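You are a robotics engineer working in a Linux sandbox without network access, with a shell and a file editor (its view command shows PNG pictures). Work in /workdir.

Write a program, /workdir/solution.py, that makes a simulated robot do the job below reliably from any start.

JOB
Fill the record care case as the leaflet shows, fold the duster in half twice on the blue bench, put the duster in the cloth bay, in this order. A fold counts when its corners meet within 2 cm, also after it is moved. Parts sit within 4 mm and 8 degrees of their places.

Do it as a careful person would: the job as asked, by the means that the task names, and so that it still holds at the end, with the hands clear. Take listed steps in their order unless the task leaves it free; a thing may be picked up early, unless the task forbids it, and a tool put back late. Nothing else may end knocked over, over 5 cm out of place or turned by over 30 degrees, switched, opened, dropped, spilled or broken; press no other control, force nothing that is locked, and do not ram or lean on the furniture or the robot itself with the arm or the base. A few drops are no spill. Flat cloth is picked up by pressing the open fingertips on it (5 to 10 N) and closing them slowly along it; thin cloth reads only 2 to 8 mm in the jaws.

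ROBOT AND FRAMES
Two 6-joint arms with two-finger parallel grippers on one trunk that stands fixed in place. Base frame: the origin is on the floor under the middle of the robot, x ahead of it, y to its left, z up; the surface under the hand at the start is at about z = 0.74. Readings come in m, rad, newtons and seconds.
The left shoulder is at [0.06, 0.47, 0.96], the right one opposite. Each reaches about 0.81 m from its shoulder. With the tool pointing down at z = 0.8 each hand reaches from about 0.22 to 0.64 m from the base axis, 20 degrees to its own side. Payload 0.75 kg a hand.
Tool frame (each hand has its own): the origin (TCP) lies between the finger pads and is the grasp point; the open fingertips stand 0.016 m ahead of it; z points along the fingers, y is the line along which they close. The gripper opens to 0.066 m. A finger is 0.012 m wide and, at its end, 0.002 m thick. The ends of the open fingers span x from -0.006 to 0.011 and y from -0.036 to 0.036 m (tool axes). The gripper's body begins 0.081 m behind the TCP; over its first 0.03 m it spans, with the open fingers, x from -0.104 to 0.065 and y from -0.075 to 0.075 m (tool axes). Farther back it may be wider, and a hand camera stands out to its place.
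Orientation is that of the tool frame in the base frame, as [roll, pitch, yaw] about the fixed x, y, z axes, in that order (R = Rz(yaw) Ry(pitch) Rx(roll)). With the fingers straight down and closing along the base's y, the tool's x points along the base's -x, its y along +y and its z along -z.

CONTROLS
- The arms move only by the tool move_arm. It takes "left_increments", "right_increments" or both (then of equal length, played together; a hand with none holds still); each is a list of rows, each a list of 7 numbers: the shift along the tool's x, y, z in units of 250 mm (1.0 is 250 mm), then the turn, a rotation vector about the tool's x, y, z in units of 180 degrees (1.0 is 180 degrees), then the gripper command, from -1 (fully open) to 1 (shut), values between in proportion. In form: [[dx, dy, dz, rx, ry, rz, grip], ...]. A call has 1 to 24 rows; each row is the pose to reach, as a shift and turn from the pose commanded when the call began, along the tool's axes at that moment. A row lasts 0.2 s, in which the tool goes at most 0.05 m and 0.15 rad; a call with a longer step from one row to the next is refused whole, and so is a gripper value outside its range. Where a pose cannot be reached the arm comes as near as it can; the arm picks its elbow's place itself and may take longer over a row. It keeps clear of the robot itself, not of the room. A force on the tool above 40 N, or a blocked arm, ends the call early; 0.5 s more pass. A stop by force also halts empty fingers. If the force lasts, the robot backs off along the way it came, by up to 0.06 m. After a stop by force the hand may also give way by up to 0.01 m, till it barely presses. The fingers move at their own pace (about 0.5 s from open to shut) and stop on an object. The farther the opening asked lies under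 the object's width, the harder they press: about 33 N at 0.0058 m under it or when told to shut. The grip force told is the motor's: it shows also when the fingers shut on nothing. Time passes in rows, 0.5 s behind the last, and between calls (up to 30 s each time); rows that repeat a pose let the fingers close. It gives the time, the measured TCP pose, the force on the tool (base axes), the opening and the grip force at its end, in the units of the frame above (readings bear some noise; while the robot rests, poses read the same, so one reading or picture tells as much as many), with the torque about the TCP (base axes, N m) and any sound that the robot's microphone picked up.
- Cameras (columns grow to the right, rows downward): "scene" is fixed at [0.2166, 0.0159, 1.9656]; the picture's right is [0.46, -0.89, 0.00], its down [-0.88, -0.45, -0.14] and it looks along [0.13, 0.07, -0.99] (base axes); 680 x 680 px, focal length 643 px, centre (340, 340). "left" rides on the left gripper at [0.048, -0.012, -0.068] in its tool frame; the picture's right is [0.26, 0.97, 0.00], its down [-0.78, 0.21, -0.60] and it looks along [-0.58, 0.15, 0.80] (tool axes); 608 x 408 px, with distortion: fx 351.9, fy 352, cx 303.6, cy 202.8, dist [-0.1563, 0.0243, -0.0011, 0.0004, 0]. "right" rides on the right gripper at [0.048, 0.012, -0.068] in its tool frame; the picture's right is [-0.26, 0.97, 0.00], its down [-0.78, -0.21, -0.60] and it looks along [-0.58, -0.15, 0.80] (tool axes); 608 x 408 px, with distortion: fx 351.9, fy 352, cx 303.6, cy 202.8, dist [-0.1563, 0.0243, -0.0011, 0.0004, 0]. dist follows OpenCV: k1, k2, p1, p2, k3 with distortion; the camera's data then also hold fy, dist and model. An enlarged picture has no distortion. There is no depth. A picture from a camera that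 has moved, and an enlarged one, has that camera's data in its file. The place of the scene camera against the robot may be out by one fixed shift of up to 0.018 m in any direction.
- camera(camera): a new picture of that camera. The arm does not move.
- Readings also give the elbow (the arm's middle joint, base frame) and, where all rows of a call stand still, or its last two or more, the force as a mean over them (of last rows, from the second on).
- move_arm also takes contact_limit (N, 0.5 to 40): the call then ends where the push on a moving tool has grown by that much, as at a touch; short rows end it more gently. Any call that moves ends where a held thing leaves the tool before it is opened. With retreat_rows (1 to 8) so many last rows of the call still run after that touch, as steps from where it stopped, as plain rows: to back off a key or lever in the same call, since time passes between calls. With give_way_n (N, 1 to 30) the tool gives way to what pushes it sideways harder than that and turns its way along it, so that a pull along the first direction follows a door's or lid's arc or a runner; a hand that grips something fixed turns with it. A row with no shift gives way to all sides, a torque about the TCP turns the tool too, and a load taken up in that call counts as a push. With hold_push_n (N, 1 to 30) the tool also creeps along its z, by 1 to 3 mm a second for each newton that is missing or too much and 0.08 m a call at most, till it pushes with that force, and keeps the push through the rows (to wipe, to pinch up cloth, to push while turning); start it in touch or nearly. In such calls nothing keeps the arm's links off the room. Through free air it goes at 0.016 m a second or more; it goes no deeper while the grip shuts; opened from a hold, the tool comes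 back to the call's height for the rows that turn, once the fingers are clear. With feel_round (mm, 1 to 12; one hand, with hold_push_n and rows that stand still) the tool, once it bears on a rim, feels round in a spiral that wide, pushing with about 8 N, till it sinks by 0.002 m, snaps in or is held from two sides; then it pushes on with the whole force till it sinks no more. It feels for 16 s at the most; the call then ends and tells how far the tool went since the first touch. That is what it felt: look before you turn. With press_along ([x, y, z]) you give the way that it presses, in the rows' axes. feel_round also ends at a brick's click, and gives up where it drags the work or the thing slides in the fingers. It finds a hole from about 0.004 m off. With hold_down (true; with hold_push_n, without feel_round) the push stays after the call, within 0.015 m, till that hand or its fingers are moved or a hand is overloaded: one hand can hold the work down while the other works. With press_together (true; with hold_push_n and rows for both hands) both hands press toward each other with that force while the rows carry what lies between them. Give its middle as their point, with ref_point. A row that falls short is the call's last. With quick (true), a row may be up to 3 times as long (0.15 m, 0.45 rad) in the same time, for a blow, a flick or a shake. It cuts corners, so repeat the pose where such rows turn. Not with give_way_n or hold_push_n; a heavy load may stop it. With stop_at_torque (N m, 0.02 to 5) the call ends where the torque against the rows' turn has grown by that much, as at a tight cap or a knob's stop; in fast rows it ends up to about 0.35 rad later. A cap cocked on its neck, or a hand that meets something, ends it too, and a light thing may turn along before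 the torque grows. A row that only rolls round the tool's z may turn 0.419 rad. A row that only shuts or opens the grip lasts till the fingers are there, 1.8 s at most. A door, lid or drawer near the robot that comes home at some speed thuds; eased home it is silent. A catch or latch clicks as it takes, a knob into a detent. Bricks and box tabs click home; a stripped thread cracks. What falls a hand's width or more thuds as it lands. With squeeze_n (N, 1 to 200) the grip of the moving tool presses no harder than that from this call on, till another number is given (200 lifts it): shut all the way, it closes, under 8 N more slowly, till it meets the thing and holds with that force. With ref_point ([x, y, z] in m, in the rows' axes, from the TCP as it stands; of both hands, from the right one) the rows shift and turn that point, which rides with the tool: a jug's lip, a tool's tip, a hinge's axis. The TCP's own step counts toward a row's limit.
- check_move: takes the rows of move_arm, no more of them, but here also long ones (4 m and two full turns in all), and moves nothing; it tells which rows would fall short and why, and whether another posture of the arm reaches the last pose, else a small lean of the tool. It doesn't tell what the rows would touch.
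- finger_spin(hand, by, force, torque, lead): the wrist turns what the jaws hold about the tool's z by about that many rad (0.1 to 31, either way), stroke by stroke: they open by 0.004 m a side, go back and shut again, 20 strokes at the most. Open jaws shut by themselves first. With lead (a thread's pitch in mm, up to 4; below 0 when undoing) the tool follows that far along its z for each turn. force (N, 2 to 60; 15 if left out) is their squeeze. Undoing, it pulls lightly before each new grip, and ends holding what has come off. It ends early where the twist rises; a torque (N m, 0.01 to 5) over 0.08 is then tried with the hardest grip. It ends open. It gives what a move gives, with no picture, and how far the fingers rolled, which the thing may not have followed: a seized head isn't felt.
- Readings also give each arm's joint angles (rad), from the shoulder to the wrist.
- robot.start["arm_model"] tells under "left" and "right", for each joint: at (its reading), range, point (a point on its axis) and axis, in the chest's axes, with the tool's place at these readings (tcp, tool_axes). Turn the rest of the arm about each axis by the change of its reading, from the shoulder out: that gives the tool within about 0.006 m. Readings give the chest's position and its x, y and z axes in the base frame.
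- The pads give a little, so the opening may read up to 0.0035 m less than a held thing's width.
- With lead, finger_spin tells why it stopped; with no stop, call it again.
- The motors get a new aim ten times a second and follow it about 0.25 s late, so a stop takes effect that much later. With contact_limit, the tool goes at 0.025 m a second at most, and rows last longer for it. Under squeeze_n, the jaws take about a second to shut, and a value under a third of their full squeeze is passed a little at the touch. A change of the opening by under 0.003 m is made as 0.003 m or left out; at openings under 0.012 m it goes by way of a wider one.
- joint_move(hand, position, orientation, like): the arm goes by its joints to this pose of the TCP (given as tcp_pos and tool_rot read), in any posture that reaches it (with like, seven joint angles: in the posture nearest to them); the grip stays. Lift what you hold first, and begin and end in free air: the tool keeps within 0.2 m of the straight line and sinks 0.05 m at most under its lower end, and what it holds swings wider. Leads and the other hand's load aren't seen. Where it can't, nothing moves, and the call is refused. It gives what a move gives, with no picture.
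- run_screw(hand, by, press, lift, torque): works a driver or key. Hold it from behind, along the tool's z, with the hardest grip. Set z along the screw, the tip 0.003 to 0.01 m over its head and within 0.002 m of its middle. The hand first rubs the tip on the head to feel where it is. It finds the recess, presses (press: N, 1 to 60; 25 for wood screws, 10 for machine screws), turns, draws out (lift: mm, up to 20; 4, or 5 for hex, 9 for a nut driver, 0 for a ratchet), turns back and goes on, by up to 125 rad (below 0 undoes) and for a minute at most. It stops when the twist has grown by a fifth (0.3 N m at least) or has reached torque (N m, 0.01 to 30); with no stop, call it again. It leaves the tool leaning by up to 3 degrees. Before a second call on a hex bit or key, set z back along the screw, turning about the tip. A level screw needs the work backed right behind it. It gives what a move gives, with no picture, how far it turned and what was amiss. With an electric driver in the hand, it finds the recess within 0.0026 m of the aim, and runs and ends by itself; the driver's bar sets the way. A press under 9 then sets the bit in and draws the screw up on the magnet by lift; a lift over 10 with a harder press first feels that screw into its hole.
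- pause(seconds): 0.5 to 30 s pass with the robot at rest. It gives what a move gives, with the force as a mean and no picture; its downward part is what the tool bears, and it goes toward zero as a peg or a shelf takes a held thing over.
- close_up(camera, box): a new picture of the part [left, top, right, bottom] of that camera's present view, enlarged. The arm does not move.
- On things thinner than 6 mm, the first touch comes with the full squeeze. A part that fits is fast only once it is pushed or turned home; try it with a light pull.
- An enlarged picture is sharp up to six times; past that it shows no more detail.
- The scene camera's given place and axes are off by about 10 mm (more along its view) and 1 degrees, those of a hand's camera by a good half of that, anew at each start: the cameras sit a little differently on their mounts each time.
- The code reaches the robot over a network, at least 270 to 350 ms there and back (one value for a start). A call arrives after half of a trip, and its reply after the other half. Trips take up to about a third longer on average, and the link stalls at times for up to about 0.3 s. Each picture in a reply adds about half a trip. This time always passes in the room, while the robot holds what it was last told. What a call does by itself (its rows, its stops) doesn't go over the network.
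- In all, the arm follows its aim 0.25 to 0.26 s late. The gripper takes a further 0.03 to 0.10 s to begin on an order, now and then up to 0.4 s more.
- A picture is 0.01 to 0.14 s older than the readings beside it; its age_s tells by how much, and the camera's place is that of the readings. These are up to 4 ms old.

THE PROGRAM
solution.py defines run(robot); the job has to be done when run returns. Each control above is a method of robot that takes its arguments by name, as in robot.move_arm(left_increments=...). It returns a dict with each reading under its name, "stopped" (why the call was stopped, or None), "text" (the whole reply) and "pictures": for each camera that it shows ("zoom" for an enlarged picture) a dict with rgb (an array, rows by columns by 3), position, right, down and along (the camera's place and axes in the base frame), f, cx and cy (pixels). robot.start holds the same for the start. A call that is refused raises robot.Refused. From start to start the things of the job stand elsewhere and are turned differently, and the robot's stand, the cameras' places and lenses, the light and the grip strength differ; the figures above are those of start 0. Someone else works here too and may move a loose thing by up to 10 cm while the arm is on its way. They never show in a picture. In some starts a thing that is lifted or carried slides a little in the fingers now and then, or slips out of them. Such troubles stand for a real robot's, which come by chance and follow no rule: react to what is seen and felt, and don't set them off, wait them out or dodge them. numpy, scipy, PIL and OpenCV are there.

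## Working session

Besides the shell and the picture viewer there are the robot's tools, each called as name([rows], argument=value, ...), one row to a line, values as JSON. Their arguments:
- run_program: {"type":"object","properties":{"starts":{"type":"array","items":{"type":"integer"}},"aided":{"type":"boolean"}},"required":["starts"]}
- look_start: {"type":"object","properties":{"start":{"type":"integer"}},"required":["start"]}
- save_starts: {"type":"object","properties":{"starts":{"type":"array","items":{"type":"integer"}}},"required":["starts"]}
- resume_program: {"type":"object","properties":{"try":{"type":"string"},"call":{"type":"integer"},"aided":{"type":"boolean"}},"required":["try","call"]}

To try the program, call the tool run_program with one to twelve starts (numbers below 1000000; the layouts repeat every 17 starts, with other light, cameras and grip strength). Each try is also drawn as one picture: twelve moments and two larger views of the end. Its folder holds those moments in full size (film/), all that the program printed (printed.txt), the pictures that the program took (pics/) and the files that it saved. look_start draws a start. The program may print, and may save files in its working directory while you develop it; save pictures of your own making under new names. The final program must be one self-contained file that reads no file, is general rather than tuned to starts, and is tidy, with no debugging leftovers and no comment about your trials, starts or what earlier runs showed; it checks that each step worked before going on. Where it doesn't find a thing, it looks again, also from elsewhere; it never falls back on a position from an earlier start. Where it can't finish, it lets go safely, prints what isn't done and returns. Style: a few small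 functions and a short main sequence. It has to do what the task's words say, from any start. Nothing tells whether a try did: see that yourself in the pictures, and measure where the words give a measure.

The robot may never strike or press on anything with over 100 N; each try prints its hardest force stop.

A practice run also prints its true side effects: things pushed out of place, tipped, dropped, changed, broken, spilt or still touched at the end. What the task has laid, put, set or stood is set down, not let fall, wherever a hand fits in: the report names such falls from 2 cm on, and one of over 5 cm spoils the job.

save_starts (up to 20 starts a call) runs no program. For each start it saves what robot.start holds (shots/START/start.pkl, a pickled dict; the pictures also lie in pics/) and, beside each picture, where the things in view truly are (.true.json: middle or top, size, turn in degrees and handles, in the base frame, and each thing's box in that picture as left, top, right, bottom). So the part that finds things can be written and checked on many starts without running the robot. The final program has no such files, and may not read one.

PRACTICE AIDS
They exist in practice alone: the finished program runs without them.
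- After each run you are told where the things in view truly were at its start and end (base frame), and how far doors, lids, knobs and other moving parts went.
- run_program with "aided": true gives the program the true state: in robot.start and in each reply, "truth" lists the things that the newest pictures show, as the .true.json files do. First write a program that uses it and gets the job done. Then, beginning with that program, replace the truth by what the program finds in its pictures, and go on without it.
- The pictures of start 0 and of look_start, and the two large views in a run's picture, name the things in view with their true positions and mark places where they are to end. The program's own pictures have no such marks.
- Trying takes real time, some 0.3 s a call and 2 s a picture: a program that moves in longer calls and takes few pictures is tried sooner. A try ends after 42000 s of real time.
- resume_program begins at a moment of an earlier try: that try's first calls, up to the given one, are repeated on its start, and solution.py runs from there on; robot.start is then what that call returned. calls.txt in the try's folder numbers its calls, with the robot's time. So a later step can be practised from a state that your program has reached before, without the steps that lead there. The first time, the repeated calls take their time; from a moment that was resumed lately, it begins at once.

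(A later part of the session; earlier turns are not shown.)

View /workdir/v/a.png

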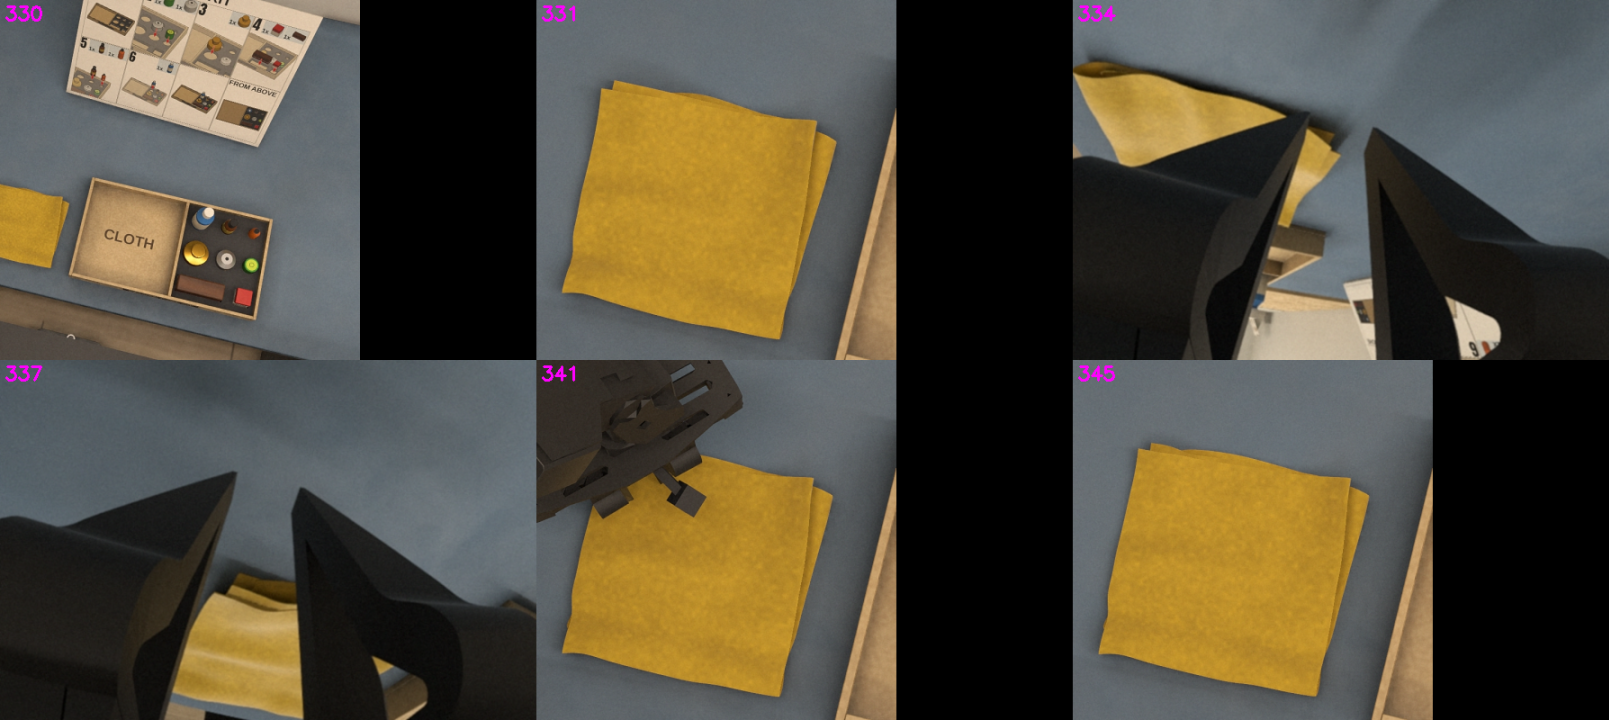

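```bash
cd /workdir && ls && wc -l src/*.py cl.py dev.py && cat build.sh
```

```text
__pycache__
build.sh
cache
case0.py
cl.py
core.py
cs.sh
dev.py
e1.py
e10.py
e11.py
e12.py
e13.py
e14.py
e15.py
e16.py
e17.py
e18.py
e19.py
e2.py
e20.py
e21.py
e22.py
e23.py
e24.py
e25.py
e26.py
e3.py
e4.py
e5.py
e6.py
e7.py
e8.py
e9.py
fin.py
fit1.pkl
fit2.pkl
kin0.py
kin1.py
lib0.py
mont.py
o1.txt
o2.txt
ov.py
pics
prof.py
runs
shots
show.py
sm.sh
solution.py
src
start0
t1.py
t10.py
t11.py
t12.py
t13.py
t14.py
t15.py
t2.py
t3.py
t4.py
t5.py
t6.py
t7.py
t8.py
t9.py
tools.py
tr.py
v
vis0.py
  107 src/10_geometry.py
  168 src/20_vision.py
  189 src/25_parts.py
  254 src/30_arm.py
  138 src/35_scene.py
  155 src/40_plan.py
  181 src/50_pack.py
  120 cl.py
   67 dev.py
 1379 total
#!/bin/bash
# build.sh [experiment.py] : src -> solution.py (with the harness if an experiment is named)
cd /workdir; cat src/*.py > core.py
if [ -n "$1" ]; then cat core.py dev.py "$@" > solution.py; else cp core.py solution.py; fi
python3 -m py_compile solution.py
```

```bash
cd /workdir && cat cl.py && cat dev.py
```

```text
# ======== cloth experiments
VERBOSE=False
def truth_corners(robot,S): return apply(room(robot,S),np.array(thing(robot,'duster')['own_corners']))
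def corners(robot,S,half=0.24,at=(0.04,0.30,0)):
    v=S.zoom(apply(S.case,at),half); t=thing(robot,'duster'); c=truth_corners(robot,S); KEEP.setdefault('corners',{})[v.n]=c
    d=np.linalg.norm(c[:,None]-c,axis=-1)*1000
    note('corners',str((apply(inv(S.case),c)*1000).round().astype(int).tolist()).replace(' ',''),'AB AC AD BC BD CD',d[np.triu_indices(4,1)].round().astype(int),'top',t['top_z'],t['lies_open']); return c
def tip(a): return apply(a.T,PAD)
def ang(u): return np.arctan2(u[1],u[0])
def way(yaw): return np.array([np.cos(yaw),np.sin(yaw)])
def touching(point,yaw,lean):
    z=unit(np.r_[lean,-1]); left=np.r_[way(yaw+np.pi/2),0]; y=unit(left-z*(left@z)); T=np.eye(4); T[:3,:3]=np.c_[np.cross(y,z),y,z]
    T[:3,3]=point+np.array([0,0,0.0085*abs(T[2,0])]); return T@pose(-PAD)
def reaching(a,key,level=True):
    """key: x,y,z,yaw,lean x,lean y (tangents)"""
    out=unit(key[:2]-a.shoulder[:2,3]); lean=key[4:]; back=unit(lean)
    more=way(key[3])*np.sign(way(key[3])@out) if level else unit(out-min(out@back,0)*min(np.linalg.norm(lean)/0.3,1)*back)
    for t in np.tan(np.arange(0,1.2,0.01)):
        T=touching(key[:3],key[3],lean+t*more); q=a.joints(T)
        if q[2]>0.7 and q[1]<1.15: return T
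    raise Unfinished('reach %s %s'%(a.side,key))
def K(S,x,y,z,yaw,lean=(0,0)): return np.r_[apply(S.case,(x,y,z)),heading(S.case)+yaw,S.case[:2,:2]@lean]
def at(key,z): return np.r_[key[:2],BENCH+z,key[3:]]
def spline(plan,step):
    keys={a:np.array(k) for a,k in plan.items()}
    legs=np.max([np.linalg.norm(np.diff(k,axis=0)*(1,1,1,0.15,0.15,0.15),axis=1) for k in keys.values()],axis=0); s=np.r_[0,np.cumsum(legs)]
    t=np.linspace(0,s[-1],int(s[-1]/step)+2)[1:]
    return {a:np.array([np.interp(t,s,c) for c in k.T]).T for a,k in keys.items()}
def carry(plan,step=0.015,learn=False):
    """plan: {arm:[key,...]} from the first key on; the present pose is blended into it"""
    paths={}
    for a,ks in spline(plan,step).items():
        off=a.q-a.joints(reaching(a,plan[a][0],False)); n=len(ks)
        paths[a]=[a.joints(reaching(a,k,False))+off*max(1-(i+1)/min(n,10),0) for i,k in enumerate(ks)]
    try: play({a:a.leads(p,True) for a,p in paths.items()})
    except Retry as e: note('carry stopped',e)
    note(*[(a.side[0],((tip(a)-plan[a][-1][:3])*1000).round().astype(int).tolist(),a.opening,np.degrees(a.q).round().astype(int).tolist()) for a in plan])
    if learn:
        for a in plan: a.trim=a.trim+paths[a][-1]-a.q
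def both(paths,rest=True):
    n=max(map(len,paths.values())); play({a:a.leads([p[0]]*(n-len(p))+p,rest) for a,p in paths.items()})
def pushed(a,q,push): return q+np.array([0,push*np.hypot(*forward(q)[:2,3])/150,0,0,0,0])
def press(S,plan,opening,push):
    Ts={a:reaching(a,at(k,0)) for a,k in plan.items()}
    for a,T in Ts.items():
        a.grip=opening; VERBOSE and note(a.side[0],'room',round(hand_room(S,T,opening,None),4),'tilt',round(np.arccos(-T[2,2]),2)); travel(S,a,raised(T,0.025))
    aims={}
    for a,T in Ts.items():
        A=a.leads([a.joints(raised(T,h)) for h in np.linspace(0.022,0,9)],False); aims[a]=A+[pushed(a,A[-1],push*k) for k in (0.5,1,1,1)]
    play(aims)
    for a,T in Ts.items(): VERBOSE and note(a.side[0],'off',((a.T-T)[:3,3]*1000).round(1),'rot',np.degrees(twist(inv(T)@a.T)[3:]).round(1),a.force)
    return Ts,{a:A[-1] for a,A in aims.items()}
def closeup(a,box=(184,123,424,283)):
    z=View(a.robot.close_up(camera=a.side,box=list(box))['pictures']['zoom']); z.T=a.eye(z.told); return z
def jaws(aims,grips):
    for g in grips:
        for a in aims: a.grip=g
        try: play({a:[q] for a,q in aims.items()})
        except Retry: pass
def pinch(S,plan,opening=0.04,push=8,look=False,n=8,rise=0.012):
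    Ts,aims=press(S,plan,opening,push)
    jaws(aims,np.linspace(opening,0,n+1)[1:].tolist()+[0]); shut=[a.opening for a in plan]
    both({a:a.line(a.T,pose(np.r_[(a.T-T)[:2,3],rise])@T,0.004) for a,T in Ts.items()})
    note('pinch',opening,push,n,'shut',shut,'lifted',[a.opening for a in plan])
    return Ts
def slide(S,a,start,goal,push=3,opening=0.066):
    press(S,{a:start},opening,push); path=[a.joints(reaching(a,k)) for k in spline({a:[start,goal]},0.008)[a]]; aims=[]
    for q0,q in zip([a.joints(reaching(a,start))]+path,path):
        d=np.clip((q-q0)/0.0012,-1,1); d[1]=1; aims.append(pushed(a,a.lead(q,d),push))
    play({a:aims+aims[-1:]}); note('slid short',((tip(a)-goal[:3])*1000).round(1),a.force); a.move(raised(a.T,0.03),step=0.005)
def letgo(*arms,opening=0.02): jaws({a:backward(inv(a.shoulder)@a.aim) for a in arms},(0.008,0.014,opening))
def away(S,*arms):
    both({a:a.line(a.T,raised(a.T,0.03),0.006) for a in arms})
    for a in arms: park(S,a)
def variant(n):
    f='/workdir/cache/variant'; k=int(open(f).read()) if os.path.exists(f) else 0; open(f,'w').write(str(k+1)); note('VARIANT',k%n); return k%n
def packed(robot,pat,jump=True):
    S,L,R=resumed(robot,pat); S.places={p:S.pocket(p) for p in PARTS}; S.leaflet=None
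    if jump:
        L.jump(L.parking()); R.jump(R.parking()); S.find_leaflet(S.zoom(apply(S.case,(0.15,0,0)),0.38))
    return S,L,R
def frame(c):
    A,B,C,D=c; u=unit((C-B+D-A)*(1,1,0)); return u,np.cross((0,0,1),u)
def apart(L,TL,R,TR):
    a,b=apply(TL,hand_points(0.04))[::3],apply(TR,hand_points(0.04))[::3]
    return np.linalg.norm(a[:,None]-b,axis=-1).min()
def runner(robot,S,L,R,quiet=False):
    def go(ks,**o):
        carry({R:[k[0] for k in ks],L:[k[1] for k in ks]},**o)
        if not quiet: corners(robot,S)
        return [ks[-1]]
    return go
def fold1(robot,S,L,R,quiet=False):
    A,B,C,D=c=corners(robot,S); u,v=frame(c); go=runner(robot,S,L,R,quiet)
    kr=np.r_[((B+C)/2+0.012*v)[:2],BENCH,ang(v),0,0]; kl=np.r_[((A+D)/2-0.012*v)[:2],BENCH,ang(v),0,0]
    pinch(S,{R:kr,L:kl})
    if min(L.opening,R.opening)<0.0008: raise Unfinished('missed')
    kr[:3],kl[:3]=tip(R),tip(L); w=np.linalg.norm(kr[:2]-kl[:2]); note('w',w)
    def line(x,y,z,phi,lean=(0,0)): return [K(S,x+s*w*np.cos(phi),y+s*w*np.sin(phi),z,phi,lean) for s in (0,1)]
    ks=go([(kr,kl),(at(kr,0.16),at(kl,0.16))],learn=True); x=-0.105; x0,y0=apply(inv(S.case),kr[:3])[:2]
    ks=go(ks+[line(x0+(x-x0)*k,y0+(0.41-y0)*k*k,0.16,ang(v)-heading(S.case)+(0.25-ang(v))*k) for k in np.linspace(0,1,7)[1:]])
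    ks=go(ks+[line(x,0.40,0.125,0.25,(0,0.1)),line(x,0.35,0.075,0.2,(0,0.25))])
    ks=go(ks+[line(x,0.285,0.018,0.12,(0,0.25)),line(x,0.265,0.004,0.08,(0,0.25))])
    ks=go(ks+[line(x,0.228,0.003,0,(0,0.25))])
    letgo(L,R); away(S,L,R)
def fold2(robot,S,L,R,quiet=False):
    A,B,C,D=c=corners(robot,S); u=unit((A+D-B-C)*(1,1,0)); v=np.cross((0,0,1),u); go=runner(robot,S,L,R,quiet)
    M=c.mean(0); O=M-0.145*v
    kr=np.r_[(O+0.014*v)[:2],BENCH,ang(v),0.45*v[:2]]; kl=np.r_[(M-0.014*v)[:2],BENCH,ang(v),-0.2*v[:2]]
    note('apart',apart(L,reaching(L,kl),R,reaching(R,kr)),'room',hand_room(S,reaching(R,kr),0.066,None))
    pinch(S,{R:kr,L:kl},0.066,8,n=12); corners(robot,S)
    if min(L.opening,R.opening)<0.0008: raise Unfinished('missed')
    kr[:3],kl[:3]=tip(R),tip(L); w=np.linalg.norm(kr[:2]-kl[:2]); note('w',w)
    def line(x,z,y=0.24): return [K(S,x,y+s*w,z,np.pi/2,(0,-0.2 if s else 0.45)) for s in (0,1)]
    ks=go([(kr,kl),(at(kr,0.16),at(kl,0.16))],learn=True)
    ks=go(ks+[line(0.14,0.15),line(0.13,0.11),line(0.07,0.055)])
    ks=go(ks+[line(0.02,0.015),line(-0.005,0.004)])
    ks=go(ks+[line(-0.07,0.004)])
    letgo(L,R); away(S,L,R)

# ======== development harness (not part of the final program)
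import pickle, time, traceback, sys
LOG=[]; NOTE=open('notes.txt','w')
np.set_printoptions(precision=4,suppress=True,linewidth=200)
CLOCK=[0.0,0]
def note(*a): print('[%d %.0f]'%(CLOCK[1],CLOCK[0]),*a,file=NOTE,flush=True)
class Spy:
    def __init__(s,robot): s._r=robot; s.start=robot.start; s.Refused=robot.Refused; s.truth=robot.start.get('truth')
    def __getattr__(s,name):
        f=getattr(s._r,name)
        def call(**kw):
            r=f(**kw); CLOCK[1]+=1; CLOCK[0]=r.get('clock',CLOCK[0]); s.last=r
            if r.get('truth'): s.truth=list({t['name']:t for t in (s.truth or [])+r['truth']}.values())
            LOG.append(dict(n=CLOCK[1],call=name,kw=kw,r={k:v for k,v in r.items() if k!='pictures'}))
            extra=[l for l in r['text'].split('\n') if not l.startswith(('clock','left_','right_','chest','taken')) and 'joints allow' not in l and 'times; it' not in l and 'stops so far' not in l]
            if r['stopped'] or extra: note('REPLY',name,r['stopped'],extra)
            return r
        return call
VIEWS=[]
_vi=View.__init__
def _vinit(s,pic): _vi(s,pic); s.n=CLOCK[1]; VIEWS.append(s); s.meta={k:v for k,v in pic.items() if k!='rgb'}
View.__init__=_vinit
KEEP={}
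def thing(robot,name): return [t for t in robot.truth if t['name']==name][0]
def harness(main):
    def run(robot):
        t0=time.process_time(); spy=Spy(robot)
        try: main(spy)
        except Exception: note(traceback.format_exc()); print(traceback.format_exc()[-600:])
        finally:
            note('cpu',time.process_time()-t0)
            pickle.dump(dict(log=LOG,keep=KEEP,start={k:v for k,v in robot.start.items() if k!='pictures'},views=[dict(n=v.n,T=v.T,meta=v.meta,hidden=np.packbits(v.hidden)) for v in VIEWS]),open('log.pkl','wb'))
    return run
import os, hashlib
def setup(robot,sides=('left','right')):
    """park, find the case, calibrate (cached between dev runs)"""
    arms={s:Arm(robot,s) for s in ('left','right')}
    for a in arms.values(): a.jump(a.parking())
    S=Scene(robot); KEEP['case']=S.case; note('case',S.case[:3,3],heading(S.case))
    key=hashlib.md5(repr((robot.start['right_tcp_pos'],robot.start['left_tcp_pos'],robot.start['pictures']['scene']['f'])).encode()).hexdigest()[:8]
    for s in sides:
        a=arms[s]; f='/workdir/cache/%s_%s.pkl'%(key,s)
        if os.path.exists(f):
            e,c=pickle.load(open(f,'rb')); a.errors=e
            D=twist(inv(a.shoulder)@S.case@inv(c)@a.shoulder@pose(e[6:9],e[9:12])); a.errors[6:12]=D
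        else:
            calibrate(a,S.case); a.swing(a.parking())
            try: pickle.dump((a.errors,S.case),open(f,'wb'))
            except Exception as ex: note('no cache',ex)
        note(s,np.degrees(a.errors[:6]),a.errors[6:9]*1000,np.degrees(a.errors[9:12]),a.errors[12:15]*1000,np.degrees(a.errors[15:])); KEEP[s]=a.errors
    return S,arms['left'],arms['right']
def room(robot,S):
    """true base frame -> room frame"""
    c=thing(robot,'cloth bay'); return S.case@inv(flat(*c['top'][:2],BENCH,np.radians(c['yaw']+90))@pose((0,-0.084,0)))
def resumed(robot,pat):
    """arms and scene of an earlier try"""
    import glob
    D=pickle.load(open(sorted(glob.glob('/workdir/runs/%s*'%pat))[0]+'/log.pkl','rb')); now=robot.start
    robot.start={**D['start'],**now}; arms=[Arm(robot,s) for s in ('left','right')]
    for a in arms: a.errors=KEEP[a.side]=D['keep'].get(a.side,np.zeros(18)); a.grip=0 if now[a.side+'_gripper_force']>5 else min(a.opening,OPEN)
    S=Scene.__new__(Scene); S.robot=robot; S.places={}; S.case=KEEP['case']=D['keep']['case']; v=D['views'][0]
    S.whole=View(dict(v['meta'],rgb=np.zeros((680,680,3),np.uint8))); VIEWS.pop(); S.whole.T=v['T']; KEEP['resumed']=pat
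    for a in arms:
        last=[l for l in D['log'] if l['r'].get('clock')==now['clock']]
        a.aim=a.shoulder@forward(a.lead(a.q,0))
    return S,*arms
```

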